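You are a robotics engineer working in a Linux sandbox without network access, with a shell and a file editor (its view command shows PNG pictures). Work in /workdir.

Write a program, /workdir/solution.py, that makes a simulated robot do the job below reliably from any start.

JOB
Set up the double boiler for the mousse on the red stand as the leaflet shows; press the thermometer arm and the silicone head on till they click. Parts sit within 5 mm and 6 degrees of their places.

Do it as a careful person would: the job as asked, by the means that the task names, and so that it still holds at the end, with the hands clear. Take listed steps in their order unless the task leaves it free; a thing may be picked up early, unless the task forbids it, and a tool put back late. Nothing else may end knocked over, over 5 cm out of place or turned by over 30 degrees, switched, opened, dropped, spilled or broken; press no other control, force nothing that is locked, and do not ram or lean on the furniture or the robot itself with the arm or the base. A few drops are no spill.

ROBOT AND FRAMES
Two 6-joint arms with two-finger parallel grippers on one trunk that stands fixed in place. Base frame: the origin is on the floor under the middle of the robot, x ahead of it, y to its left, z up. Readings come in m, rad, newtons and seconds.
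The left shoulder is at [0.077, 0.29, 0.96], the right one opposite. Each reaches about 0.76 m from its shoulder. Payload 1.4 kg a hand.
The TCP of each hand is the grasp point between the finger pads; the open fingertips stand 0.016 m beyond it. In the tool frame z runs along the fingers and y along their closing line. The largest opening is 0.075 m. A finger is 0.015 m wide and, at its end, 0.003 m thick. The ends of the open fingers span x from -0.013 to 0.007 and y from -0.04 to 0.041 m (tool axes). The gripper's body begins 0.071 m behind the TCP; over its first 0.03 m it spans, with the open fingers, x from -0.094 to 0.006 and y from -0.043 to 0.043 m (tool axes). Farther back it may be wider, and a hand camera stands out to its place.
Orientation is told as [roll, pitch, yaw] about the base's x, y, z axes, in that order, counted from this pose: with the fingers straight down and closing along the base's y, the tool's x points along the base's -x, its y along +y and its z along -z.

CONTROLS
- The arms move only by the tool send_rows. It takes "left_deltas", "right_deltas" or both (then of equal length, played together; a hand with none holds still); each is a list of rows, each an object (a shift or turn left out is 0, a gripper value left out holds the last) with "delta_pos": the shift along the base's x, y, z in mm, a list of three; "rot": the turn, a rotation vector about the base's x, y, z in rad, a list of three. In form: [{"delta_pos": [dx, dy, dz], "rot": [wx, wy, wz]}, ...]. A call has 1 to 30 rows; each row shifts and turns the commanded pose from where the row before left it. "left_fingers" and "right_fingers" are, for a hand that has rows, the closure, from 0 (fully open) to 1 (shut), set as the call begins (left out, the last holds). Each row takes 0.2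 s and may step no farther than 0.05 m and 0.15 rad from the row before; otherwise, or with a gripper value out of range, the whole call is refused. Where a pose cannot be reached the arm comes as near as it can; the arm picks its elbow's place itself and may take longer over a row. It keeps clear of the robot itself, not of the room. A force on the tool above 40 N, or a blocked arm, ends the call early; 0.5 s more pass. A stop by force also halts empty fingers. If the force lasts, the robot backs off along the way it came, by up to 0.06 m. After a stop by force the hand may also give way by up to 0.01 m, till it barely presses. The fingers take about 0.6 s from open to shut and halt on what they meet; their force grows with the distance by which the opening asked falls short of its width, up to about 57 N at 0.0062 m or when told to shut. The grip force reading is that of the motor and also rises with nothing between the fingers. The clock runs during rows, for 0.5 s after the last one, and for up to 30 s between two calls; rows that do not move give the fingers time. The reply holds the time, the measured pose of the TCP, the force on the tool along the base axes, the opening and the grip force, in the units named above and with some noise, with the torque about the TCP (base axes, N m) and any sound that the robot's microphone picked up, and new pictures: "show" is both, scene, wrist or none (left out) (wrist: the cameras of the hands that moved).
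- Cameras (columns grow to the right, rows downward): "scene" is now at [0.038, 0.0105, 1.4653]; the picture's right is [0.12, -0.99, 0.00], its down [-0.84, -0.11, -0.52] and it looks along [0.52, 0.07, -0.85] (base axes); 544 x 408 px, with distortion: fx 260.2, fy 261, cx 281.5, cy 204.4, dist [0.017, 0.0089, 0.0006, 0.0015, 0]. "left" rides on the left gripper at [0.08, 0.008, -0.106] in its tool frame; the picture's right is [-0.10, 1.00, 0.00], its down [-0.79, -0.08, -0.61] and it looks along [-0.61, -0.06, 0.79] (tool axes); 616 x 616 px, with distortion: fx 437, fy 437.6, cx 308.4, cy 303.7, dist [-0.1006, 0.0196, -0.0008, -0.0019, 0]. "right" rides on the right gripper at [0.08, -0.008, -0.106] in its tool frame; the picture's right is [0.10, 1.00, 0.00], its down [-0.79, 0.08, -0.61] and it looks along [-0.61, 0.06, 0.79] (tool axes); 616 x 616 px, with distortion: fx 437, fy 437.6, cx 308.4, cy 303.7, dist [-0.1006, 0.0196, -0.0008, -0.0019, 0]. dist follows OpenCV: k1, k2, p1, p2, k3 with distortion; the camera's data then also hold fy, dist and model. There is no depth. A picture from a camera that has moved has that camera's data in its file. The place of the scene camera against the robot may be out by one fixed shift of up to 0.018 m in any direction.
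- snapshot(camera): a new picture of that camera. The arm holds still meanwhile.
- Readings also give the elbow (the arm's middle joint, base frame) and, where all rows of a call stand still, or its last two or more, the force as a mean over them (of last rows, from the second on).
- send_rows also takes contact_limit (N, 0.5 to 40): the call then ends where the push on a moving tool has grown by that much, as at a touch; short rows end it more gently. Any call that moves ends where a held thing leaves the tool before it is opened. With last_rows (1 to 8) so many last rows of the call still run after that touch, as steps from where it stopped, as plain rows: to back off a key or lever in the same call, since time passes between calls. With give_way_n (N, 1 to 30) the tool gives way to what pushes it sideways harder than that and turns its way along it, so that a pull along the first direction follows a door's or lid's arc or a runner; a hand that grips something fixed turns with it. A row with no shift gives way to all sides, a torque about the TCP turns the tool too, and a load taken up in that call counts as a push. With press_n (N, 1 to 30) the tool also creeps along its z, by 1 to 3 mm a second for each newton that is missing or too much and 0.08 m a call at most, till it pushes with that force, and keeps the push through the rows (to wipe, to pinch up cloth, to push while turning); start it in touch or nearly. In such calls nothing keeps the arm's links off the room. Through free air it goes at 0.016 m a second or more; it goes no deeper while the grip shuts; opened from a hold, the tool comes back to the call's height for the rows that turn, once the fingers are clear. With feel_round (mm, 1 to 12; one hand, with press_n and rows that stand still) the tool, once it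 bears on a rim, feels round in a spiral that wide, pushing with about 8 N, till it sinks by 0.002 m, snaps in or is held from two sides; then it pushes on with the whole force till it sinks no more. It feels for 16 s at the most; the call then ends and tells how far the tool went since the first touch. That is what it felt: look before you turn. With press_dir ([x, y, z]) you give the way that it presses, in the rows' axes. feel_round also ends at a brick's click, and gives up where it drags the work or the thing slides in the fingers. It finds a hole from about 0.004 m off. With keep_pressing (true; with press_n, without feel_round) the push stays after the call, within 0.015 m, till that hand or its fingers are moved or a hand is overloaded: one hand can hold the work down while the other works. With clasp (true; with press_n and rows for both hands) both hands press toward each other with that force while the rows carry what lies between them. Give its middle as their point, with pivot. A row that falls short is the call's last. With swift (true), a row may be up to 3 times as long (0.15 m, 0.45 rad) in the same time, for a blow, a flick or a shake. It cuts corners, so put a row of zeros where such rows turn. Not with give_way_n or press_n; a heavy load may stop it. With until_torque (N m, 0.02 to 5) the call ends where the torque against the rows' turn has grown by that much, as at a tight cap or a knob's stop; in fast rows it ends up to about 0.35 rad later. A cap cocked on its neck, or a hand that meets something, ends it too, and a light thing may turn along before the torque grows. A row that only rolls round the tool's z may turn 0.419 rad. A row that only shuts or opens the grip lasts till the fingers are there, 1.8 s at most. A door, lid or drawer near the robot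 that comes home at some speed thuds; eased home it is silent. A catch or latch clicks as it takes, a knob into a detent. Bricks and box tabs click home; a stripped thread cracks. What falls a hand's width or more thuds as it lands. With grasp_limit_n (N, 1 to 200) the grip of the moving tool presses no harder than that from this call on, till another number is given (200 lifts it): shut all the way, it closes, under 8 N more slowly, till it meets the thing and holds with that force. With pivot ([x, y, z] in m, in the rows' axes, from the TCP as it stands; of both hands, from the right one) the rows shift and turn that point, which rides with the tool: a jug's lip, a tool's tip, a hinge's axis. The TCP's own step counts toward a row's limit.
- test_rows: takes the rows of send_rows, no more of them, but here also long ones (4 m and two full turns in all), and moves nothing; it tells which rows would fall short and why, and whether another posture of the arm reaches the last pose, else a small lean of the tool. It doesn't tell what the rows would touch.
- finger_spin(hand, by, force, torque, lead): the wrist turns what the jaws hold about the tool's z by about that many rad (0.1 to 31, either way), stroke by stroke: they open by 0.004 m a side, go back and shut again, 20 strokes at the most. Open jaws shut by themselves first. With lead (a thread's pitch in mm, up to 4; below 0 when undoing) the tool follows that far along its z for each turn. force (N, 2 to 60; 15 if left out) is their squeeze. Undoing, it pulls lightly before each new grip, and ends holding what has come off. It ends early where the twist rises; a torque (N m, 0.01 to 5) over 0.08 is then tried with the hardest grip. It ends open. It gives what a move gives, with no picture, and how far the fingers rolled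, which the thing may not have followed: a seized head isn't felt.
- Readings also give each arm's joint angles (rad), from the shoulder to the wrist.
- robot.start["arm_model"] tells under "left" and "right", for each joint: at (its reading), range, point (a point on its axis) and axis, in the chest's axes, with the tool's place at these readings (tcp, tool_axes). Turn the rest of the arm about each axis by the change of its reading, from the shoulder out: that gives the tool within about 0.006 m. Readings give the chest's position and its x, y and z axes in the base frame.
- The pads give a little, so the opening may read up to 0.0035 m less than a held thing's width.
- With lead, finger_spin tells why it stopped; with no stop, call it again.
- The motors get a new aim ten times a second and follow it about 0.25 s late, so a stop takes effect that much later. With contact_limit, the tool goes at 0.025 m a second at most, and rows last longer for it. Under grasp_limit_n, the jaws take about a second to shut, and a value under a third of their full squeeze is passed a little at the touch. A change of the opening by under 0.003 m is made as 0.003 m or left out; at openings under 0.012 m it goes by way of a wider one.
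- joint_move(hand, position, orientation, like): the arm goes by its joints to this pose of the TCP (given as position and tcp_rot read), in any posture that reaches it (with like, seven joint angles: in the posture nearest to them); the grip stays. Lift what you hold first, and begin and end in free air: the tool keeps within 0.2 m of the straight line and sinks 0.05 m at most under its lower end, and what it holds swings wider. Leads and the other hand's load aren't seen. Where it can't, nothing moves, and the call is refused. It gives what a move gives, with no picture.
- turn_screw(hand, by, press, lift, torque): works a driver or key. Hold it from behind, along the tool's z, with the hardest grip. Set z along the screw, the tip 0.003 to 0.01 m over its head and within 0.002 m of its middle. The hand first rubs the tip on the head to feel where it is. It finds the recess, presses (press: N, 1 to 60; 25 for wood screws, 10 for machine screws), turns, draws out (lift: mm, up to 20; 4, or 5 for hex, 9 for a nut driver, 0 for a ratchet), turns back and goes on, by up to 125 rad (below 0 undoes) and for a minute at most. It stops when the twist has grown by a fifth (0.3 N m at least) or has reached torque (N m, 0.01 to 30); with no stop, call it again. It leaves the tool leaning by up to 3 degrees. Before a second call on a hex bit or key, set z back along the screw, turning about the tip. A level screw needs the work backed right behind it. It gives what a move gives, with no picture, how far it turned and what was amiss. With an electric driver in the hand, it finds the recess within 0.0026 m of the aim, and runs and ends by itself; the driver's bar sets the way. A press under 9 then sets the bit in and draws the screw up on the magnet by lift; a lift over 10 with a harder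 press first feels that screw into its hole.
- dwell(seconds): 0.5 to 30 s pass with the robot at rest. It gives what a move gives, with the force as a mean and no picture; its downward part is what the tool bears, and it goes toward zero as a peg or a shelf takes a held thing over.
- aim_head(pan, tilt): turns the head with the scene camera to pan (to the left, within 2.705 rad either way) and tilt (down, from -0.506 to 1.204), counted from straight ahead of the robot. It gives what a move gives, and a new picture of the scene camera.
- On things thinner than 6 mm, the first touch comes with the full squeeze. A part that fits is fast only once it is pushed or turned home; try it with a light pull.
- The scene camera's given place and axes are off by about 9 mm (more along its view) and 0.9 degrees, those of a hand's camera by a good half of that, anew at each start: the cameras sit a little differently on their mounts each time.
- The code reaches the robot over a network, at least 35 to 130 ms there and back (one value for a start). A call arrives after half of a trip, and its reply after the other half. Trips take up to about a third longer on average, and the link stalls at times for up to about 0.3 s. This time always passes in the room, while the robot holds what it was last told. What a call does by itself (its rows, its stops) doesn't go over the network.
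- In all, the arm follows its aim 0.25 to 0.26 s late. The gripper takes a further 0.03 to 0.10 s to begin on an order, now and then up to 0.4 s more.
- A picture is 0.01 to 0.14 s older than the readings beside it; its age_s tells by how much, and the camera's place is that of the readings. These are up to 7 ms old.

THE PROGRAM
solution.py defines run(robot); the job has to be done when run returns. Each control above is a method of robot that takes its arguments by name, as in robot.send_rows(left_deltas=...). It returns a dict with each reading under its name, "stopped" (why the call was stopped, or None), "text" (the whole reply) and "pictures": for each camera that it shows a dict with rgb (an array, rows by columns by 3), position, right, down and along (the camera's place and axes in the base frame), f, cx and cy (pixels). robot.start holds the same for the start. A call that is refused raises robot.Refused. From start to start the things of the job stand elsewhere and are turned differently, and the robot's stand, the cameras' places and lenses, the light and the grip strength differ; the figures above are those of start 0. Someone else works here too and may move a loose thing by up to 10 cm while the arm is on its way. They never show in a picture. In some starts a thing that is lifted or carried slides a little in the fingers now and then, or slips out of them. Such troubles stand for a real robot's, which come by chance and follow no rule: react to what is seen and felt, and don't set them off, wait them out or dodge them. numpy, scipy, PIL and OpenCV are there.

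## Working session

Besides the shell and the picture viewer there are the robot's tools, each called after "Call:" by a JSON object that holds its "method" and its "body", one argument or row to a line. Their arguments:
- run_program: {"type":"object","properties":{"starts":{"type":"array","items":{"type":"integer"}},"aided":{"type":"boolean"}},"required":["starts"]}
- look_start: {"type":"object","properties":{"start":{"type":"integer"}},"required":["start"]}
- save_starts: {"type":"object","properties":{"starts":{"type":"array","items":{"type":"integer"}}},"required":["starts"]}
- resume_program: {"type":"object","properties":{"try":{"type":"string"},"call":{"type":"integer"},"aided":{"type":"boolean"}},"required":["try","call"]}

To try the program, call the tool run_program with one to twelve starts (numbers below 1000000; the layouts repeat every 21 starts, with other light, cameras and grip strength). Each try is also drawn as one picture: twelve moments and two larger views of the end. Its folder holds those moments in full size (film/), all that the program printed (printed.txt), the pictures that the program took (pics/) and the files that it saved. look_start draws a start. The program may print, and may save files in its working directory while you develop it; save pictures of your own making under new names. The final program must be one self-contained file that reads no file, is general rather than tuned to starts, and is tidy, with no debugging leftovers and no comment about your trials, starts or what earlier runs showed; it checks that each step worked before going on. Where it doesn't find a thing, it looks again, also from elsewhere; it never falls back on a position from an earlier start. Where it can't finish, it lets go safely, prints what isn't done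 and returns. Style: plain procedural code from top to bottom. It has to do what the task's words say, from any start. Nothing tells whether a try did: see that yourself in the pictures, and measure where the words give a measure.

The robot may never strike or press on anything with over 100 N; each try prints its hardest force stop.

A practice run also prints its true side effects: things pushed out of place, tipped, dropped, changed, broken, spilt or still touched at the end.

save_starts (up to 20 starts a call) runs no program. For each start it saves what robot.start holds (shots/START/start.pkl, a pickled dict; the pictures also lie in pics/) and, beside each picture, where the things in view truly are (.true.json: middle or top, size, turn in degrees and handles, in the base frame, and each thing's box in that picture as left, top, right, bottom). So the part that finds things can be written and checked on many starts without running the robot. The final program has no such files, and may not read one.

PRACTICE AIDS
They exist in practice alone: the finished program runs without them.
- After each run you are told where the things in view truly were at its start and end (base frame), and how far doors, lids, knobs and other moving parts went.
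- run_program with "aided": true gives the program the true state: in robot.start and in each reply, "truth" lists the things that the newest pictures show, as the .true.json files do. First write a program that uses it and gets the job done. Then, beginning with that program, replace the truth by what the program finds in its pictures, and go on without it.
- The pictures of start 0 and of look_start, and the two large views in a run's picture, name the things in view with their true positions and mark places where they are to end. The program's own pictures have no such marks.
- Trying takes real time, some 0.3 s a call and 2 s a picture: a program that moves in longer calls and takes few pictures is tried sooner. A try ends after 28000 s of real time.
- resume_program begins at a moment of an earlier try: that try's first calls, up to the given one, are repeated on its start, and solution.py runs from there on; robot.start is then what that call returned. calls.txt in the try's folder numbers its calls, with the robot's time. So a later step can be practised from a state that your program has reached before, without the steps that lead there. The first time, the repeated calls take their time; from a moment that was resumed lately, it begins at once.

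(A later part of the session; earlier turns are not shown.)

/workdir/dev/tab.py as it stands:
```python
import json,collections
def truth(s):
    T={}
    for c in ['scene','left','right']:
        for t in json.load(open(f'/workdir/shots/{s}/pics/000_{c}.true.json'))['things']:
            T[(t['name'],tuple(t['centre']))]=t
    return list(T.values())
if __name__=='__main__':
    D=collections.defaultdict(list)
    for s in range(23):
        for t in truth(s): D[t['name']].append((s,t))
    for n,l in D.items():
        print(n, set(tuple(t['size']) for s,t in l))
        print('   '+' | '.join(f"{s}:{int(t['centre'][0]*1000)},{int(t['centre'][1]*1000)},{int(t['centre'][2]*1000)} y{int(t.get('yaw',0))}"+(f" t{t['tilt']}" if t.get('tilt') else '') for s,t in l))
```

```bash
cd /workdir && cat dev/log.py dev/r.py dev/ed.py dev/s.py dev/mk.sh
```

```text
# ==== development logging
import pickle as _pk, time as _tm, traceback as _tb
np.set_printoptions(precision=1, suppress=True, linewidth=220)
LOG = []; EV = []; _W = []; NPIC = [0]
def say(*a): print(f"[{len(LOG)-1} t{LOG[-1]['t']:.0f} p{NPIC[0]-1}]", *a, file=_OUT, flush=True)
def _snap():
    if not _W: return None
    w = _W[0]
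    return dict(x=w.x.copy(), P=w.P.copy(), things={t.name: (t.pose, t.hand, list(t.merits)) for t in w.things.values()}, arms={h: dict(q=a.q, slack=a.slack, width=a.width) for h, a in w.arms.items()},
                misc={k: getattr(w, k, None) for k in ('surveyed', 'left_limit', 'table')}, greys={c: [np.median(g, 0)] if g else [] for c, g in w.greys.items()})
class _Robot:
    def __init__(s, r): s.r = r; s.start = r.start; s.Refused = r.Refused; LOG.append({k: v for k, v in r.start.items() if k != 'pictures'})
    def __getattr__(s, n):
        def f(**k):
            r = getattr(s.r, n)(**k); e = dict(r); e['call'] = (n, k); e['pictures'] = {}
            for c, p in r['pictures'].items():
                e['pictures'][c] = {**p, 'rgb': cv2.imencode('.png', p['rgb'])[1]}; NPIC[0] += 1
            LOG.append(e)
            odd = [l for l in r['text'].split('\n') if l.split(':')[0] not in r or 'heard' in l]
            if r['stopped'] or odd: say('REPLY', r['stopped'], odd)
            return r
        return f
def _wrap(name, after=None, before=None):
    if name not in globals(): return
    g = globals()[name]
    def f(*a, **k):
        b = before(*a, **k) if before else None
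        r = g(*a, **k)
        if after: after(r, b, *a, **k)
        return r
    globals()[name] = f
_wrap('new_world', lambda r, b, *a: _W.append(r))
_wrap('photograph', lambda r, b, *a: (LOG[-1].update(state=_snap()), [setattr(p, 'n', NPIC[0] - len(LOG[-1]['pictures']) + list(LOG[-1]['pictures']).index(p.camera)) for p in r]))
_wrap('sighting', lambda r, b, w, pic, t, leeway=0, **k: r and (EV.append((getattr(pic, 'n', -1), t.name, r.T, r.match)), say(f"   see {pic.camera[0]}{getattr(pic, 'n', -1)} {t.name} m{r.match:.2f} s{r.surprise:.0f} sh{r.share:.2f}", 'wide' * (np.ndim(leeway) > 0), pose_of(w, t)[:3, :3] @ r.change[:3] * 1000, np.degrees(r.change[3:]))))
_wrap('observe_fingers', lambda r, b, w, pic: say('fingers', pic.camera, r, w.x[w.arms[pic.camera].at + MOUNT] * 1000))
_wrap('settle', lambda r, b, w, h, T, p, play, *a, **k: say(f'   settle {r} n{len(LOG)-b}', miss(w, h, T, p) * 1000, 'bias', w.arms[h].bias * 1000), lambda *a, **k: len(LOG))
_wrap('choose_move', lambda r, b, w, t, *a, **k: say('MOVE', t.name, r.hand, f'final {r.final} cost {r.cost:.1f} grip', r.grip.centre * 1000, 'from', t.pose[:3, 3] * 1000, 'to', r.stop[:3, 3] * 1000, 'q', np.degrees(joints_for(r.hand, t.pose @ r.pick_turn @ r.grip.tool)).round(), np.degrees(joints_for(r.hand, r.stop @ r.grip.tool)).round()))
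_wrap('sink', lambda r, b, w, t, place, h, push, **k: say(f'   sink to {h*1000:.0f} push {push}:', untwist(inverse(place) @ pose_of(w, t)) * [1000, 1000, 1000, 57.3, 57.3, 57.3], 'F', LOG[-1][t.hand + '_contact_force']))
_wrap('work_fingers', lambda r, b, w, h, width, *a: say(f'   fingers {h} {width*1000:.0f} -> {w.arms[h].width*1000:.1f}', LOG[-1][h + '_grasp_force']))
_wrap('press_home', lambda r, b, w, h, *a, **k: say('   press', r, [(round(e[h + '_position'][2] * 1000, 1), round(e[h + '_contact_force'][2])) for e in LOG[b - 1:]]), lambda *a, **k: len(LOG))
_wrap('drive', lambda r, b, w, h, path, push=0, *a, **k: LOG[-1].update(drive=dict(h=h, q0=b[0], bias=b[1], fr=b[2], goal=path[-1], q=true_joints(w, h), push=np.max(push), n=len(path), ok=r, way=getattr(w.arms[h], 'way', 0), held=w.arms[h].held and w.arms[h].held.name)), lambda w, h, *a, **k: (true_joints(w, h), w.arms[h].bias, w.arms[h].friction))
_wrap('spot', lambda r, b, w, pic, t, *a, **k: r and say('FOUND', t.name, pic.camera, getattr(pic, 'n', -1), middle_of(w, t) * 1000, [round(float(m), 2) for m in t.merits], 'tilt', round(np.degrees(np.arccos(t.pose[2, 2] * .99999)))))
_wrap('put_in', lambda r, b, w, t, *a: say('PLACED', t.name, place_error(w, t) * [1e3, 1e3, 1e3, 57.3, 57.3, 57.3], 'click' * t.clicked, 'MISSED' * t.missed))
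_init = Setback.__init__
Setback.__init__ = lambda s, *a: (_init(s, *a), say('SETBACK', *a))[0]
_run = run
def run(robot):
    global _OUT
    _OUT = open('trace.txt', 'w'); t0 = _tm.process_time()
    try: _run(_Robot(robot))
    finally:
        say('END cpu', round(_tm.process_time() - t0))
        _pk.dump(dict(log=LOG, ev=EV, end=_snap()), open('dev.pkl', 'wb'))
from s import *
def rundir(run):
    a=str(run).split('_');return sorted(glob.glob('/workdir/runs/%s_start%s'%('%03d'%int(a[0]) if a[0] else '*',a[1] if a[1:] else '*')))[-1]
def load(run):
    D=pickle.load(open(rundir(run)+'/dev.pkl','rb'));D['pics']=[(r,c,p) for r in D['log'][1:] for c,p in r['pictures'].items()];return D
def shot(p): return {**p,'rgb':cv2.imdecode(p['rgb'],1)}
KINDS=catalogue()
def overlay(p,cam,items,txt='',zoom=None,size=616):
    p=shot(p);pic=SimpleNamespace(dist=p['dist'],focal=np.array([p['f'],p['fy']]),centre=np.array([p['cx'],p['cy']]))
    U=[project(pic,apply(T,showing(KINDS[n] if isinstance(n,str) else n,inverse(T)[:3,3])[:,:3])) for n,T,_ in items]
    z,o=size/616,np.zeros(2)
    if zoom is not None and U:
        u=np.clip(U[zoom],0,615);z=np.clip(size*.8/(np.ptp(u,axis=0).max()+1),z,4);o=np.clip((u.min(0)+u.max(0))/2-size/2/z,0,616-size/z)
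    m=cv2.warpAffine((255*(p['rgb']/255.)**.7).astype('u1'),np.array([[z,0,-z*o[0]],[0,z,-z*o[1]]]),(size,size),flags=cv2.INTER_CUBIC)
    for u,(n,T,q) in zip(U,items):
        for v in (u-o)*z: cv2.circle(m,tuple((np.clip(v,-99,999)*16).astype(int)),10,(0,255,0) if q>.55 else (255,0,255),-1,cv2.LINE_AA,4)
    m=np.ascontiguousarray(m if cam=='scene' else m[::-1,::-1]);cv2.putText(m,txt,(5,20),0,.6,(255,255,0),2);return m
def world_at(D,state):
    r=D['log'][0];start={**r,'pictures':{}};w0={}
    for h in SIDE:
        r2,c,p=[x for x in D['pics'] if x[1]==h][0];T=read_tool(r,h)@inverse(read_tool(r2,h))@read_camera(p);start['pictures'][h]=dict(position=T[:3,3],right=T[:3,0],down=T[:3,1],along=T[:3,2])
    globals()['catalogue']=lambda:KINDS;import s;s.catalogue=catalogue
    w=new_world(SimpleNamespace(start=start));restore(w,state);return w
def restore(w,st,things=True):
    w.x[:66]=st['x'][:66];w.P[:66]=0;w.P[:,:66]=0;w.P[:66,:66]=st['P'][:66,:66]
    for h,a in st['arms'].items(): w.arms[h].__dict__.update(a)
    if things:
        w.P=st['P'].copy();w.__dict__.update(st['misc']);w.greys={c:list(g) for c,g in st.get('greys',w.greys).items()}
        for n,v in st['things'].items():
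            t=w.things[n];t.pose,t.hand,t.merits=v;t.merits=list(t.merits or [])
            if t.hand: w.arms[t.hand].held=t
if __name__=='__main__':
    D=load(sys.argv[1]);ims=[];a=sys.argv[3:]+[None]*3
    for i in eval(sys.argv[2]):
        r,c,p=D['pics'][i];it={}
        for e in D['ev']:
            if e[0]==i and (e[1] not in it or e[3]>it[e[1]][2]): it[e[1]]=e[1:]
        k=[j for j,n in enumerate(it) if a[2] and n.endswith(a[2])]
        ims.append(overlay(p,c,list(it.values()) if a[2]!='raw' else [],f'{i} {c}',zoom=k[0] if k else None,size=int(a[1] or 400)))
    grid(ims,int(a[0] or 4))
def ed(f,*pairs):
    import glob
    f=glob.glob('/workdir/src/'+f+'*')[0] if f[0].isdigit() else '/workdir/'+f
    s=open(f).read()
    for a,b in zip(pairs[::2],pairs[1::2]):
        if isinstance(a,tuple):
            i=s.index(a[0]);j=s.index(a[1],i+1) if a[1] else len(s);s=s[:i]+b+s[j:]
        else:
            assert s.count(a)==1,(f,s.count(a),a);s=s.replace(a,b)
    open(f,'w').write(s)
import glob,sys,pickle,time
sys.path.insert(0,'/workdir/dev')
for _f in sorted(glob.glob('/workdir/src/*.py')): exec(compile(open(_f).read(),_f,'exec'))
from tab import truth
from mont import pics,grid
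np.set_printoptions(precision=2,suppress=True,linewidth=200)
NAME={'pot stand':'stand','small steel pot':'pot','small glass bowl':'bowl','yolk cup':'cup','chocolate chunk':'chunk','thermometer arm':'thermometer arm','dial thermometer':'thermometer','spatula handle':'spatula handle','silicone head':'silicone head','beech spatula':'beech spatula','utensil rest':'rest','chocolate platter':'platter','double boiler leaflet':'leaflet'}
def truepose(k,t):
    y=np.radians(t['yaw']);R=rz(y+np.pi/2);mid=np.array([0,0,t['size'][2]/2])
    if k in('spatula handle','silicone head','beech spatula'): R=R@ry(np.radians(t['tilt']))
    if k=='thermometer arm': mid[1]=.0385
    if k=='thermometer': R=rz(y)@ry(np.radians(t['tilt']))
    return frame(t['centre']-R@mid,R)
def true_world(s):
    w=new_world(SimpleNamespace(start=pickle.load(open(f'/workdir/shots/{s}/start.pkl','rb'))));n=0
    for t in truth(s):
        k=NAME.get(t['name'])
        if k=='chunk': n+=1;k=f'chunk {n}'
        if k: w.things[k].pose=truepose(k,t)
    if w.things['leaflet'].pose is None: w.things['leaflet'].pose=shifted(w.things['stand'].pose,[.245,0,0])
    w.surveyed=True;P=np.vstack([apply(t.pose,t.kind.points) for t in known(w)]);w.left_limit=max(.42,P[:,1].max()+.02);w.table=ConvexHull(P[:,:2]).equations
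    for h in SIDE: w.arms[h].q=parked(h)
    return w
#!/bin/bash
# mk.sh final | mk.sh [extra dev files]
cd /workdir
if [ "$1" = final ]; then cat src/*.py > solution.py; else cat src/*.py "$@" dev/log.py > solution.py; fi
python3 -c "exec(open('solution.py').read())" && wc -l solution.py
```

```bash
cd /workdir && grep -v "see \|settle" runs/016_start0/trace.txt | cut -c1-220 | head -70; echo ------; cat runs/016_start19/trace.txt | cut -c1-200 | head -40
```

```text
[0 t0 p-1] fingers left True [ 3.5 -0.3  0.8 -0.7 -0.4 -1.6]
[0 t0 p-1] fingers right True [ 4.8  3.  -3.7  0.   3.2  0.3]
[3 t8 p0] FOUND stand scene 0 [570.6  30.  821.5] [] tilt 0
[3 t8 p0] FOUND leaflet scene 0 [775.4  18.  872.8] [] tilt 0
[5 t18 p1] fingers left True [ 3.6 -0.3  0.8 -0.6 -0.7 -2.5]
[14 t42 p5] fingers right True [ 4.8  3.  -3.5  0.   3.6  1.1]
[23 t68 p9] FOUND platter left 9 [416.8   2.2 744. ] [0.72] tilt 0
[23 t68 p9] FOUND pot left 9 [438.6 346.6 776.1] [0.77] tilt 0
[23 t68 p9] FOUND cup left 9 [416.4 133.5 760.9] [0.82] tilt 0
[23 t68 p9] FOUND silicone head left 9 [363.  -98.3 745.7] [0.64] tilt 93
[23 t68 p9] FOUND chunk 1 left 9 [358.1 -39.9 747.1] [0.91] tilt 1
[23 t68 p9] FOUND chunk 2 left 9 [369.4  17.4 747.8] [0.72] tilt 4
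[25 t88 p10] FOUND bowl left 10 [699.2 365.5 773. ] [0.73] tilt 0
[31 t122 p13] FOUND silicone head right 13 [ 491.2 -274.4  746.7] [0.59] tilt 85
[31 t122 p13] FOUND thermometer arm right 13 [ 402.3 -157.1  746.6] [0.78] tilt 1
[31 t122 p13] FOUND chunk 2 right 13 [ 413.4 -108.7  747.3] [0.79] tilt 6
[31 t122 p13] FOUND chunk 3 right 13 [367.8  19.8 752.2] [0.89] tilt 18
[33 t136 p14] FOUND rest right 14 [ 546.1 -335.4  793.6] [0.91] tilt 0
[33 t136 p14] FOUND beech spatula right 14 [ 532.5 -403.8  761.6] [0.84] tilt 89
[33 t136 p14] FOUND spatula handle right 14 [ 538.5 -342.6  766.9] [0.96] tilt 89
[33 t136 p14] FOUND silicone head right 14 [ 476.8 -266.9  769.3] [0.99] tilt 90
[33 t136 p14] FOUND chunk 2 right 14 [ 411.1 -107.9  748.3] [0.74] tilt 16
[33 t136 p14] FOUND thermometer right 14 [ 592.  -194.4  757.6] [0.78] tilt 82
[41 t163 p18] MOVE pot left final True cost 0.9 grip [48.6 40.8 62. ] from [435.6 345.5 742.9] to [572.9 113.5 748.2] q [  8.  24. 117.  19. 101.  -1.] [ 29.  49.  74.  35.  92. -23.]
[54 t186 p20]    fingers left 0 -> 7.5 57.3
[65 t205 p25]    sink to 0 push 3: [ 2.1  1.9 -1.7  0.5 -0.5  0.1] F [2.2, -0.9, -1.3]
[67 t208 p25]    fingers left 33 -> 32.6 0.0
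[69 t211 p27] PLACED pot [-2.6 -0.1  0.5  0.2  0.2 -0.7]  
[69 t211 p27] MOVE bowl left final True cost 1.2 grip [73.5  0.  58. ] from [702.3 365.8 739.7] to [570.6 113.1 783.1] q [ -2.  59.  66.  11.  79. -15.] [28. 36. 98.  1. 90. -4.]
[80 t230 p29]    fingers left 0 -> 5.3 56.6
[90 t248 p34]    sink to 27 push 3: [-0.6 -2.3 24.7 -0.1 -0.4  0.1] F [1.5, 0.5, -0.4]
[92 t252 p34]    sink to 0 push 3: [-0.6 -1.2 -1.3 -0.1 -0.3  0.1] F [-1.2, 2.2, 0.4]
[94 t255 p34]    fingers left 31 -> 30.9 0.0
[96 t258 p36] PLACED bowl [-0.7 -1.2 -1.1  0.2  0.3 -0. ]  
[96 t258 p36] MOVE chunk 1 left final True cost 1.9 grip [0. 0. 5.] from [356.2 -39.4 740.3] to [593.7 101.2 787.7] q [ 57.  42. 104.  13. 120.  51.] [19. 52. 74. 20. 84. -9.]
[107 t279 p38]    fingers left 0 -> 25.0 13.4
[123 t305 p45]    sink to 0 push 3: [-0.7  0.1 -1.2  0.1 -0.  -0. ] F [-0.5, -0.2, 2.4]
[125 t308 p45]    fingers left 52 -> 52.0 0.0
[127 t312 p47] PLACED chunk 1 [-0.4 -0.2 -0.6  0.1  0.1 -0. ]  MISSED
[129 t317 p48] FOUND chunk 1 left 48 [ 502.5 -223.   759.7] [0.75] tilt 179
[154 t378 p60] MOVE chunk 1 right final False cost 76.5 grip [0. 0. 5.] from [ 503.8 -240.7  765.5] to [ 489.9 -170.6  753.8] q [ 22.  69.  55.  69. 117. -60.] [ 29.  49.  91.  33. 136.  82.]
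[157 t386 p61] SETBACK the chunk 1 is not where it was
[162 t396 p63] FOUND chunk 1 scene 63 [ 485.8 -231.2  773. ] [] tilt 103
[164 t399 p64] FOUND chunk 1 right 64 [ 481.9 -360.5  768.7] [0.65] tilt 3
[166 t405 p65] FOUND chunk 1 right 65 [ 575.7 -371.8  758.7] [0.59] tilt 1
[168 t410 p66] FOUND chunk 1 right 66 [ 485.7 -372.7  768.6] [0.67] tilt 174
[174 t425 p69] FOUND chunk 1 right 69 [ 494.2 -365.2  756.8] [0.69] tilt 3
[176 t428 p70] FOUND chunk 1 right 70 [ 486.3 -364.6  767.9] [0.7] tilt 172
[178 t433 p71] FOUND chunk 1 right 71 [ 490.2 -234.   773.4] [0.81] tilt 102
[180 t437 p72] SETBACK no grip reaches the chunk 1
[180 t437 p72] SETBACK no grip reaches the chunk 1
[180 t437 p72] SETBACK no grip reaches the chunk 1
[180 t437 p72] SETBACK no grip reaches the chunk 1
[180 t437 p72] SETBACK no grip reaches the chunk 1
[180 t437 p72] SETBACK no grip reaches the chunk 1
[180 t437 p72] SETBACK no grip reaches the chunk 1
[180 t437 p72] SETBACK the chunk 1 could not be put in its place
[181 t442 p72] END cpu 113
------
[0 t0 p-1] fingers left True [-1.1  2.3 -0.2 -2.2  0.5 -1.6]
[0 t0 p-1] fingers right True [ 6.2  5.6 -0.3 -3.6  1.7 -0.1]
[3 t7 p0]    see s0 stand m0.85 s1 sh1.00  [ 2.2 -0.6 -3.2] [ 0.1 -0.1 -1.6]
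[3 t7 p0]    see s0 stand m0.87 s6 sh1.00  [  3.4 -33.6  -4.7] [-1.2  0.  -0.6]
[3 t7 p0]    see s0 stand m0.57 s1 sh1.00  [-8.6 -4.6 -8.9] [ 0.1  0.5 -0.9]
[3 t7 p0] FOUND stand scene 0 [514.2  86.4 821.5] [] tilt 0
[3 t7 p0]    see s0 leaflet m0.62 s8 sh0.99  [-4.7 -7.3 -8.3] [ 0.4  0.4 -1. ]
[3 t7 p0]    see s0 leaflet m0.53 s0 sh1.00  [ 1.4 -1.  -0.3] [-0.2 -0.   0.4]
[3 t7 p0]    see s0 leaflet m0.45 s0 sh0.99  [2.9 0.8 0.1] [ 0.  -0.1  0.2]
[3 t7 p0] FOUND leaflet scene 0 [755.2  99.8 872.8] [] tilt 0
[5 t17 p1] fingers left True [-1.4  2.3 -0.2 -2.5  1.9 -2.3]
[5 t17 p1]    see l1 stand m0.71 s21 sh0.87  [-18.  -36.4 -35.3] [-1.   4.7 -0.5]
[7 t22 p2]    see l2 stand m0.58 s10 sh0.80  [6.1 2.5 8.6] [ 0.2 -1.1  0.3]
[9 t27 p3]    see l3 stand m0.45 s9 sh0.81  [4.4 3.6 5.3] [-0.5 -1.1  0.1]
[11 t29 p4]    see l4 stand m0.46 s11 sh0.80  [6.1 3.5 5.7] [-0.5 -1.2  0.2]
[13 t31 p5]    see l5 stand m0.42 s13 sh0.83  [7.6 4.4 9. ] [-0.2 -1.5 -0.1]
[15 t34 p6]    see l6 stand m0.46 s1 sh0.80  [ 0.2  0.4 -0.2] [ 0.5  0.2 -0.1]
[17 t36 p7]    see l7 stand m0.43 s4 sh0.81  [4.7 1.1 5.1] [-0.2 -0.9  0. ]
[17 t36 p7] SETBACK the left hand's camera does not find the stand
[18 t41 p7] END cpu 9
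```

```bash
cd /workdir/dev && python3 r.py 16_19 "[0,1,2,3]" 2 560 && python3 -c "
from s import *
for t in truth(19):
    if t['name'] in ('pot stand','double boiler leaflet'): print(t)
"; sed -n '/\[127 t312/p' ../runs/016_start0/trace.txt | cut -c1-160
```

```text
{'name': 'pot stand', 'centre': [0.525, 0.042, 0.821], 'size': [0.34, 0.17, 0.163], 'yaw': -89.0, 'tilt': 0, 'foot_top_z': [0.74, 0.903], 'box': [294, 253, 612, 394]}
[127 t312 p47]    see l47 stand m0.74 s1 sh0.28  [-0.7  0.1 -0.4] [-0.1  0.2  0.1]
[127 t312 p47]    see l47 rest m0.72 s1 sh0.31  [0.8 0.2 0.1] [ 0. -0.  0.]
[127 t312 p47]    see r46 stand m0.78 s0 sh0.61  [-0.2  0.  -0. ] [-0.   0.  -0.1]
[127 t312 p47] PLACED chunk 1 [-0.4 -0.2 -0.6  0.1  0.1 -0. ]  MISSED
```

View /workdir/dev/v.jpg

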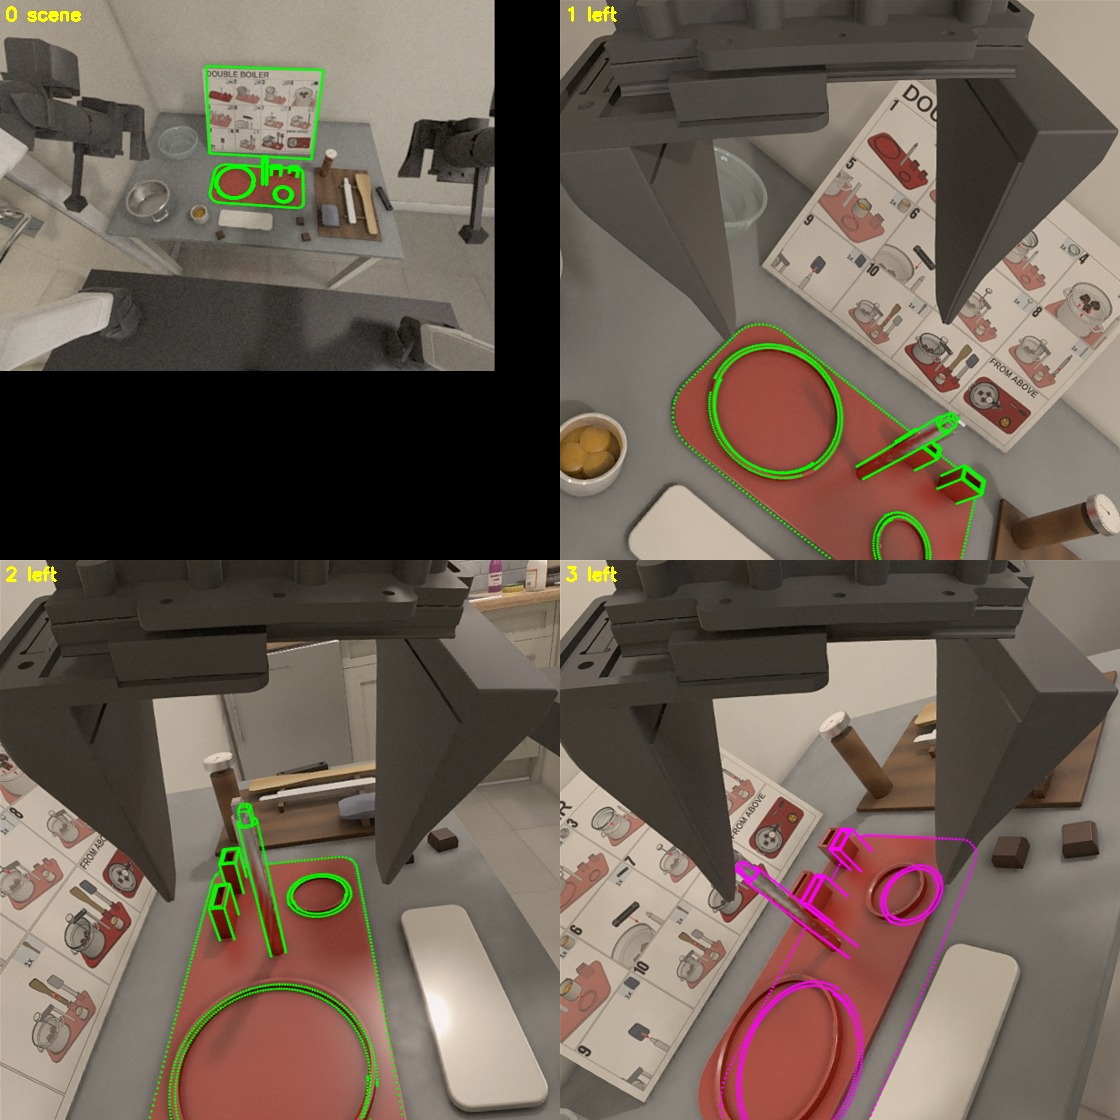

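```bash
cd /workdir && grep -v "see \|settle" runs/016_start6/trace.txt | cut -c1-200 | head -50; echo ------; grep -v "see \|settle" runs/016_start3/trace.txt | cut -c1-200 | head -50
```

```text
[0 t0 p-1] fingers left True [ 1.1  0.2  6.  -3.5  0.7  3.2]
[0 t0 p-1] fingers right True [-1.5 -3.4 15.  -2.2  4.3  3.5]
[3 t6 p0] FOUND stand scene 0 [590.  105.9 821.5] [] tilt 0
[3 t6 p0] FOUND leaflet scene 0 [803.9  58.2 872.9] [] tilt 0
[5 t17 p1] fingers left True [ 1.2  0.   6.  -5.  -0.4  4.4]
[14 t41 p5] fingers right True [-1.7 -3.6 15.1 -3.1  6.   4.5]
[23 t65 p9] FOUND platter left 9 [423.  104.2 743.7] [0.68] tilt 0
[23 t65 p9] FOUND pot left 9 [436.  438.7 776.2] [0.71] tilt 0
[23 t65 p9] FOUND bowl left 9 [688.2 434.2 772.9] [0.66] tilt 0
[23 t65 p9] FOUND cup left 9 [397.7 278.7 761.2] [0.76] tilt 0
[23 t65 p9] FOUND chunk 1 left 9 [399.4 140.3 755.1] [0.89] tilt 3
[23 t65 p9] FOUND chunk 2 left 9 [464.  247.  747.3] [0.89] tilt 2
[25 t86 p10] FOUND bowl left 10 [688.7 434.3 772.5] [0.72] tilt 0
[31 t118 p13] FOUND silicone head left 13 [ 426.6 -162.6  746. ] [0.63] tilt 85
[31 t118 p13] FOUND thermometer arm left 13 [ 734.2 -304.6  746.5] [0.73] tilt 179
[31 t118 p13] FOUND chunk 3 left 13 [380.  -30.3 747.7] [0.96] tilt 2
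[31 t118 p13] FOUND thermometer left 13 [ 401.2 -114.7  751.2] [0.63] tilt 80
[33 t131 p14] FOUND rest right 14 [ 509.5 -219.6  793.6] [0.85] tilt 0
[33 t131 p14] FOUND beech spatula right 14 [ 502.1 -287.4  764.2] [0.88] tilt 90
[33 t131 p14] FOUND spatula handle right 14 [ 504.6 -230.4  766.8] [0.91] tilt 90
[33 t131 p14] FOUND silicone head right 14 [ 438.  -156.8  768.7] [0.9] tilt 90
[37 t150 p16] FOUND thermometer right 16 [ 521.1 -187.2  811.5] [0.65] tilt 151
[53 t196 p24] MOVE pot left final True cost 0.8 grip [62.5 11.  62. ] from [436.4 437.6 741.1] to [598.4 181.3 749.7] q [ -7.  41.  90.  39. 110.  32.] [ 15.  43.  84.  35.  76. -67.]
[62 t219 p26]    fingers left 0 -> 7.3 59.9
[102 t273 p37]    sink to 0 push 3: [ 0.9 -0.4  5.3 -0.1 -0.2 -0.1] F [2.6, 1.3, 12.3]
[111 t295 p41]    sink to 0 push 3: [ 0.2 -0.1  5.8 -0.   0.1 -0.3] F [0.6, 2.2, 9.3]
[147 t340 p51]    sink to 0 push 3: [ 3.5  1.1  5.2  0.1 -0.6 -0.2] F [1.4, 0.1, 11.6]
[161 t367 p57]    sink to 0 push 3: [ 1.7  3.4  5.3  0.6 -0.2 -0.3] F [-0.1, 0.4, 7.7]
[162 t368 p57] SETBACK the pot does not go in
[170 t382 p59]    sink to 0 push 1.5: [ 1.3 -0.9  0.  -0.3 -0.2 -0.3] F [6.3, 0.8, -2.4]
[172 t385 p59]    fingers left 33 -> 33.3 0.1
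[174 t389 p59] MOVE pot left final True cost 0.8 grip [62.5 11.  62. ] from [436.1 434.2 741.2] to [600.  179.2 749.5] q [ -7.  41.  89.  40. 110.  32.] [ 15.  43.  83.  35.  76. -67.]
[185 t406 p61]    fingers left 0 -> 7.6 60.0
[200 t432 p68]    sink to 0 push 3: [ 0.7 -0.7  6.8  0.1  0.3  0.1] F [-6.9, 1.5, 5.1]
[210 t447 p72]    sink to 0 push 3: [ 0.3  2.   6.1  0.4  0.1 -0.1] F [-0.7, 0.1, 6.5]
[222 t471 p78]    sink to 0 push 3: [-1.9  0.6  6.   0.2  0.2  0.3] F [1.0, 1.0, 9.0]
[236 t490 p84]    sink to 0 push 3: [-4.1  1.5  5.9  0.3  0.7  0.1] F [1.3, -0.4, 6.4]
[237 t492 p84] SETBACK the pot does not go in
[244 t505 p86]    sink to 0 push 1.5: [ 0.6  0.1  0.   0.  -0.1  0.1] F [-4.6, -2.3, 1.1]
[246 t508 p86]    fingers left 33 -> 32.7 0.1
[249 t514 p86] MOVE pot left final True cost 0.8 grip [62.5 11.  62. ] from [438.1 434.8 741.3] to [600.  178.7 749.4] q [ -7.  41.  89.  40. 109.  31.] [ 15.  44.  83.  35.  76. -67.]
[260 t531 p88]    fingers left 0 -> 7.3 60.1
[275 t560 p95]    sink to 0 push 3: [-0.6  1.2  7.5  0.2  0.4 -0. ] F [-8.5, 1.3, 3.9]
[284 t577 p99]    sink to 0 push 3: [-2.6  0.8  8.9  0.3  0.5  0.1] F [1.1, 0.3, 9.8]
[298 t599 p107]    sink to 0 push 3: [-2.7 -0.2  6.   0.3  0.6  0. ] F [2.7, 1.1, 6.6]
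[308 t618 p111]    sink to 0 push 3: [-4.5  1.6  6.6  0.4  0.7  0.3] F [2.8, -1.2, 9.2]
[309 t619 p111] SETBACK the pot does not go in
[317 t634 p113]    sink to 0 push 1.5: [ 0.8  1.6  0.8  0.2 -0.1 -0. ] F [-5.4, 0.7, -0.9]
[319 t637 p113]    fingers left 33 -> 33.3 0.1
[322 t642 p113] MOVE pot left final True cost 0.8 grip [62.5 11.  62. ] from [440.4 436.2 742.1] to [599.7 178.6 749.3] q [ -7.  41.  88.  40. 109.  30.] [ 15.  44.  83.  35.  76. -67.]
------
[0 t0 p-1] fingers left True [-1.9  4.2  9.5 -4.5  2.4  3.9]
[0 t0 p-1] fingers right True [ 0.1 -1.8  2.5 -0.7  1.1  5.7]
[3 t7 p0] FOUND stand scene 0 [503.9  30.1 821.5] [] tilt 0
[3 t7 p0] FOUND leaflet scene 0 [780.3  26.1 872.9] [] tilt 0
[5 t18 p1] fingers left True [-2.3  4.2  9.5 -4.6  4.9  5. ]
[14 t39 p5] fingers right True [ 0.1 -1.8  2.6  0.1  1.1  7.9]
[23 t61 p9] FOUND platter left 9 [363.7  43.7 743.9] [0.81] tilt 0
[23 t61 p9] FOUND cup left 9 [357.7 206.4 761.1] [0.79] tilt 0
[23 t61 p9] FOUND chunk 1 left 9 [321.5  73.  756.5] [0.71] tilt 8
[25 t80 p10] FOUND pot left 10 [394.2 389.2 776.5] [0.82] tilt 0
[27 t97 p11] FOUND bowl left 11 [619.5 353.6 772.8] [0.95] tilt 0
[27 t97 p11] FOUND chunk 2 left 11 [636.9 121.6 747.4] [0.71] tilt 176
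[29 t110 p12] FOUND chunk 2 left 12 [634.4 118.5 747. ] [0.82] tilt 172
[31 t122 p13] FOUND thermometer arm right 13 [ 319.2 -245.6  747.2] [0.71] tilt 1
[31 t122 p13] FOUND chunk 2 right 13 [ 388.2 -119.4  747.8] [0.87] tilt 2
[31 t122 p13] FOUND chunk 3 right 13 [ 435.9 -210.   752.1] [0.75] tilt 99
[33 t141 p14] FOUND rest right 14 [ 499.  -298.1  793.1] [0.83] tilt 0
[33 t141 p14] FOUND beech spatula right 14 [ 495.8 -367.5  762.1] [0.85] tilt 90
[33 t141 p14] FOUND spatula handle right 14 [ 486.  -307.8  762.7] [0.61] tilt 93
[33 t141 p14] FOUND silicone head right 14 [ 418.8 -242.7  767.9] [0.94] tilt 90
[33 t141 p14] FOUND chunk 3 right 14 [ 436.8 -279.5  767.8] [0.64] tilt 178
[35 t156 p15] FOUND chunk 3 right 15 [ 547.7 -265.8  754.5] [0.7] tilt 179
[37 t163 p16] FOUND chunk 3 right 16 [635.8 116.  747.4] [0.81] tilt 2
[48 t201 p21] FOUND thermometer scene 21 [ 851.9 -291.8  751. ] [] tilt 80
[50 t211 p22] FOUND thermometer right 22 [ 873.9 -156.7  750.6] [0.67] tilt 78
[50 t211 p22] MOVE chunk 3 left final False cost 7.5 grip [0. 0. 5.] from [637.3 118.  738.4] to [ 348.8 -102.7  740. ] q [ 20.  63.  67.  12. 104.  18.] [ 54.  42. 110. -11.  87.  -3.]
[61 t239 p24]    fingers left 0 -> 25.2 11.1
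[69 t254 p26]    sink to 0 push 1.5: [ 2.3 -0.1  2.4  0.  -0.4 -0. ] F [-4.2, 4.1, 3.4]
[71 t257 p26]    fingers left 52 -> 52.1 0.0
[72 t260 p26] MOVE pot left final True cost 1.0 grip [ 62.5 -11.   62. ] from [395.8 388.3 741. ] to [515.6 117.5 747.9] q [ -9.  46.  79.  60. 104.  65.] [ 26.  33. 101.  33.  83. -75.]
[81 t276 p28]    fingers left 0 -> 7.6 50.3
[95 t302 p35]    sink to 0 push 3: [ 1.   0.1 -0.1  0.1 -0.1  0. ] F [-4.0, 1.7, 3.2]
[97 t305 p35]    fingers left 19 -> 18.7 0.0
[99 t309 p37] PLACED pot [ 0.5  0.3  1.1 -0.1  0.5 -2.4]  
[99 t309 p37] MOVE bowl left final True cost 0.9 grip [73.5  0.  58. ] from [618.3 354.2 739. ] to [516.7 117.5 783.1] q [ -1.  47.  82.  24.  78. -27.] [31. 34. 93. 23. 91. -3.]
[109 t326 p39]    fingers left 0 -> 4.4 49.9
[118 t347 p44]    sink to 27 push 3: [ 0.3  0.5 27.   0.1 -0.4 -0.1] F [0.5, 0.3, -0.5]
[120 t350 p44]    sink to 0 push 3: [ 0.2 -0.5 -1.3 -0.1 -0.3  0. ] F [-3.0, 1.3, 1.5]
[122 t353 p44]    fingers left 11 -> 10.9 0.1
[124 t357 p46] PLACED bowl [ 0.4 -1.  -1.  -0.1  0.2  0. ]  
[124 t357 p46] MOVE chunk 1 left final True cost 2.1 grip [0. 0. 5.] from [324.8  68.1 748.3] to [516.4 141.4 786.8] q [ 46.  30. 120.  16. 102.  13.] [ 20.  56.  61.  60.  80. -70.]
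[134 t375 p48]    fingers left 0 -> 25.4 9.9
[145 t397 p53]    sink to 0 push 3: [-1.1 -1.2  0.5 -0.2  0.1  0. ] F [-8.5, 3.8, 3.3]
[147 t400 p53]    fingers left 52 -> 52.5 0.0
[149 t404 p55] PLACED chunk 1 [-1.3  1.5  0.6  0.2  0.2  0. ]  MISSED
[151 t410 p56] FOUND chunk 1 left 56 [ 611.1 -194.6  759.9] [0.61] tilt 111
[172 t463 p66] FOUND chunk 1 right 66 [ 556.  -280.8  771.2] [0.73] tilt 102
[174 t468 p67] FOUND chunk 1 right 67 [ 442.1 -342.9  766.2] [0.72] tilt 7
[176 t472 p68] FOUND chunk 1 right 68 [ 447.  -340.2  766.2] [0.72] tilt 174
[176 t472 p68] MOVE chunk 1 right final False cost 71.5 grip [0. 0. 5.] from [ 447.2 -339.4  773.8] to [ 403.2 -168.   753.8] q [ 12.  47.  96.  50. 145. 104.] [19. 73. 49. 84. 87.  5.]
```

```bash
cd /workdir && sed -n '/^\[62 t219/,/^\[111 t295/p' runs/016_start6/trace.txt | cut -c1-170 | head -60; cd dev; python3 r.py 16_6 "[34,35,36,37]" 2 560 pot
```

```text
[62 t219 p26]    fingers left 0 -> 7.3 59.9
[64 t221 p27]    see l27 pot m0.76 s3 sh0.56  [ 0.8 -3.3 -2.4] [-0.  -2.4  1.3]
[64 t221 p27]    see l27 pot m0.74 s1 sh0.56 wide [ 0.4 -3.6 -2.1] [-0.2 -2.3  1.8]
[67 t231 p29]    see l29 stand m0.27 s6 sh0.25  [-3.4  0.9 -1.2] [0.2 0.5 0.4]
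[67 t231 p29]    see l29 platter m0.53 s5 sh0.54  [-1.5 -1.   1.2] [-0.3  0.1 -0.2]
[67 t231 p29]    see l29 pot m0.73 s3 sh0.55  [-0.2  0.1 -0.1] [ 0.1 -0.1 -0.1]
[67 t231 p29]    see l29 pot m0.71 s0 sh0.56 wide [-0.4 -0.4 -0.3] [-0.1 -0.6 -0.6]
[67 t231 p29]    see r28 stand m0.29 s2 sh0.81  [-1.2  0.8  1. ] [0. 0. 0.]
[67 t231 p29]    see r28 platter m0.95 s3 sh0.56  [-1.5  1.2  1.3] [0.4 0.1 0.2]
[67 t231 p29]    see r28 pot m0.48 s0 sh0.53  [ 0.6 -0.3  0.6] [ 0.1  0.1 -0. ]
[67 t231 p29]    see r28 pot m0.67 s0 sh0.54 wide [ 0.5 -1.9 -0.7] [ 2.   0.5 -0.5]
[75 t244 p29]    settle True n8 [ 0.  -4.8 -1.7] bias [ 33.   -2.5  15.2  75.3 -72.7 -16.4]
[77 t247 p31]    see l31 stand m0.27 s3 sh0.18  [ 1.8  1.9 -1.5] [-0.1 -0.2 -0.1]
[77 t247 p31]    see l31 platter m0.72 s12 sh0.60  [-1.2 -1.7  2.4] [-0.4  0.2 -0. ]
[77 t247 p31]    see l31 pot m0.65 s11 sh0.57  [ 0.1 -0.2 -0.7] [-1.2 -0.8 -0.4]
[77 t247 p31]    see l31 pot m0.64 s1 sh0.56 wide [-0.4  1.7 -2. ] [-2.5 -1.4  1. ]
[77 t247 p31]    see r30 stand m0.29 s6 sh0.55  [-0.7  2.7 -2.9] [0.1 0.2 0.2]
[77 t247 p31]    see r30 platter m1.00 s3 sh0.44  [-0.2  1.9  1. ] [ 0.3  0.1 -0. ]
[77 t247 p31]    see r30 pot m0.58 s1 sh0.75  [ 0.1  0.7 -0.7] [ 0.  -0.1  0. ]
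[77 t247 p31]    see r30 pot m0.61 s1 sh0.76 wide [ 0.3 -0.6 -1. ] [ 1.9  0.4 -2. ]
[85 t255 p31]    settle True n8 [-0.4 -4.8 -1.2] bias [ 16.9  -4.6  16.2  80.  -62.3 -14.4]
[86 t256 p33]    see l33 stand m0.17 s1 sh0.18  [ 0.   1.1 -1.2] [0.1 0.1 0.1]
[86 t256 p33]    see l33 platter m0.95 s8 sh0.59  [-2.2 -0.4  0.2] [-0.1  0.2 -0.2]
[86 t256 p33]    see l33 pot m0.64 s2 sh0.57  [ 0.1 -0.2 -0.1] [-0.2 -0.1 -0.1]
[86 t256 p33]    see l33 pot m0.66 s0 sh0.56 wide [-0.4  2.2 -1.3] [-1.6 -0.7  1.4]
[86 t256 p33]    see r32 stand m0.30 s4 sh0.55  [0.2 1.3 1.4] [ 0.2 -0.2  0.1]
[86 t256 p33]    see r32 platter m1.00 s1 sh0.46  [ 0.2  0.2 -0.1] [ 0.   0.1 -0.1]
[86 t256 p33]    see r32 pot m0.56 s1 sh0.76  [-0.3  0.2 -0.5] [ 0.1 -0.   0. ]
[86 t256 p33]    see r32 pot m0.63 s0 sh0.76 wide [-0.3  0.3 -1.4] [ 0.6 -0.4 -0.3]
[94 t264 p33]    settle True n8 [-0.3 -2.4  0.4] bias [ 12.   -4.3  16.5  79.9 -39.8 -11.9]
[95 t265 p35]    see l35 stand m0.26 s1 sh0.19  [ 0.2 -0.1 -0.5] [-0.  -0.1 -0.2]
[95 t265 p35]    see l35 platter m0.96 s1 sh0.60  [-0.6 -0.3  0. ] [-0.1 -0.  -0.1]
[95 t265 p35]    see l35 pot m0.63 s1 sh0.57  [ 0.  -0.1 -0. ] [-0.1 -0.1 -0. ]
[95 t265 p35]    see l35 pot m0.71 s0 sh0.56 wide [-0.5  2.  -0.2] [-1.1 -0.3  1.5]
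[95 t265 p35]    see r34 stand m0.26 s5 sh0.56  [ 0.   1.2 -2.3] [-0.  -0.1  0. ]
[95 t265 p35]    see r34 platter m1.00 s1 sh0.46  [0.2 0.1 0. ] [ 0.1  0.  -0.1]
[95 t265 p35]    see r34 pot m0.49 s1 sh0.74  [ 0.2 -0.6 -0.3] [ 0.1 -0.  -0. ]
[95 t265 p35]    see r34 pot m0.60 s1 sh0.74 wide [ 0.3 -4.1  0. ] [3.9 0.9 0.6]
[99 t269 p35]    settle True n4 [ 1.3 -1.6  1. ] bias [ 11.7  -2.   19.3  80.  -33.  -10.1]
[100 t270 p37]    see l37 stand m0.22 s0 sh0.19  [-0.3 -0.   0.1] [0.1 0.1 0. ]
[100 t270 p37]    see l37 platter m0.96 s5 sh0.63  [-1.9 -0.  -0.6] [ 0.1  0.2 -0.1]
[100 t270 p37]    see l37 pot m0.52 s15 sh0.57  [ 0.1 -0.4  0.7] [-1.2 -0.5  0.4]
[100 t270 p37]    see l37 pot m0.65 s3 sh0.56 wide [-0.4  3.9 -0.9] [-4.2 -1.3 -2.5]
[100 t270 p37]    see r36 stand m0.30 s6 sh0.57  [0.1 1.4 2.1] [ 0.5 -0.   0.2]
[100 t270 p37]    see r36 platter m1.00 s1 sh0.46  [ 0.2  0.1 -0.1] [ 0.   0.1 -0.1]
[100 t270 p37]    see r36 pot m0.51 s1 sh0.75  [ 0.4 -0.7 -0.3] [ 0.1  0.  -0.1]
[100 t270 p37]    see r36 pot m0.63 s1 sh0.77 wide [ 0.4 -3.8 -0.3] [ 3.3  1.  -1.8]
[102 t273 p37]    sink to 0 push 3: [ 0.9 -0.4  5.3 -0.1 -0.2 -0.1] F [2.6, 1.3, 12.3]
[105 t279 p39]    see l39 stand m0.25 s0 sh0.19  [ 0.3  0.3 -0.4] [ 0.1 -0.  -0.1]
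[105 t279 p39]    see l39 platter m0.99 s3 sh0.62  [-0.3 -0.9  0.5] [-0.2 -0.1 -0. ]
[105 t279 p39]    see l39 pot m0.61 s16 sh0.57  [-0.1  0.4  1.6] [-1.3 -0.3  0. ]
[105 t279 p39]    see l39 pot m0.64 s3 sh0.56 wide [-1.   4.   0.4] [-3.4 -0.9  3.8]
[105 t279 p39]    see r38 stand m0.45 s2 sh0.67  [ 0.2  1.3 -1.9] [-0.4 -0.1 -0.1]
[105 t279 p39]    see r38 platter m0.98 s4 sh0.73  [-1.4  0.3 -0.8] [ 0.1 -0.1 -0.1]
[105 t279 p39]    see r38 pot m0.59 s5 sh0.88  [ 0.1 -0.5  1.8] [-0.2  0.1 -0.1]
[105 t279 p39]    see r38 pot m0.73 s2 sh0.88 wide [-1.9 -1.6  3.4] [ 1.3 -0.5 -0.9]
[106 t281 p39]    settle True n1 [-0.7 -1.2 -0.1] bias [ 12.5  -0.3  15.6  80.  -29.5  -8. ]
[109 t292 p41]    see l41 stand m0.17 s11 sh0.15  [ 4.5  1.6 -0.3] [-0.  -0.5 -0.3]
[109 t292 p41]    see l41 platter m1.00 s3 sh0.60  [-0.3 -0.8  0.6] [-0.2 -0.  -0. ]
[109 t292 p41]    see l41 pot m0.68 s15 sh0.56  [ 1.9 -0.5 -1.9] [0.1 0.9 0.5]
```

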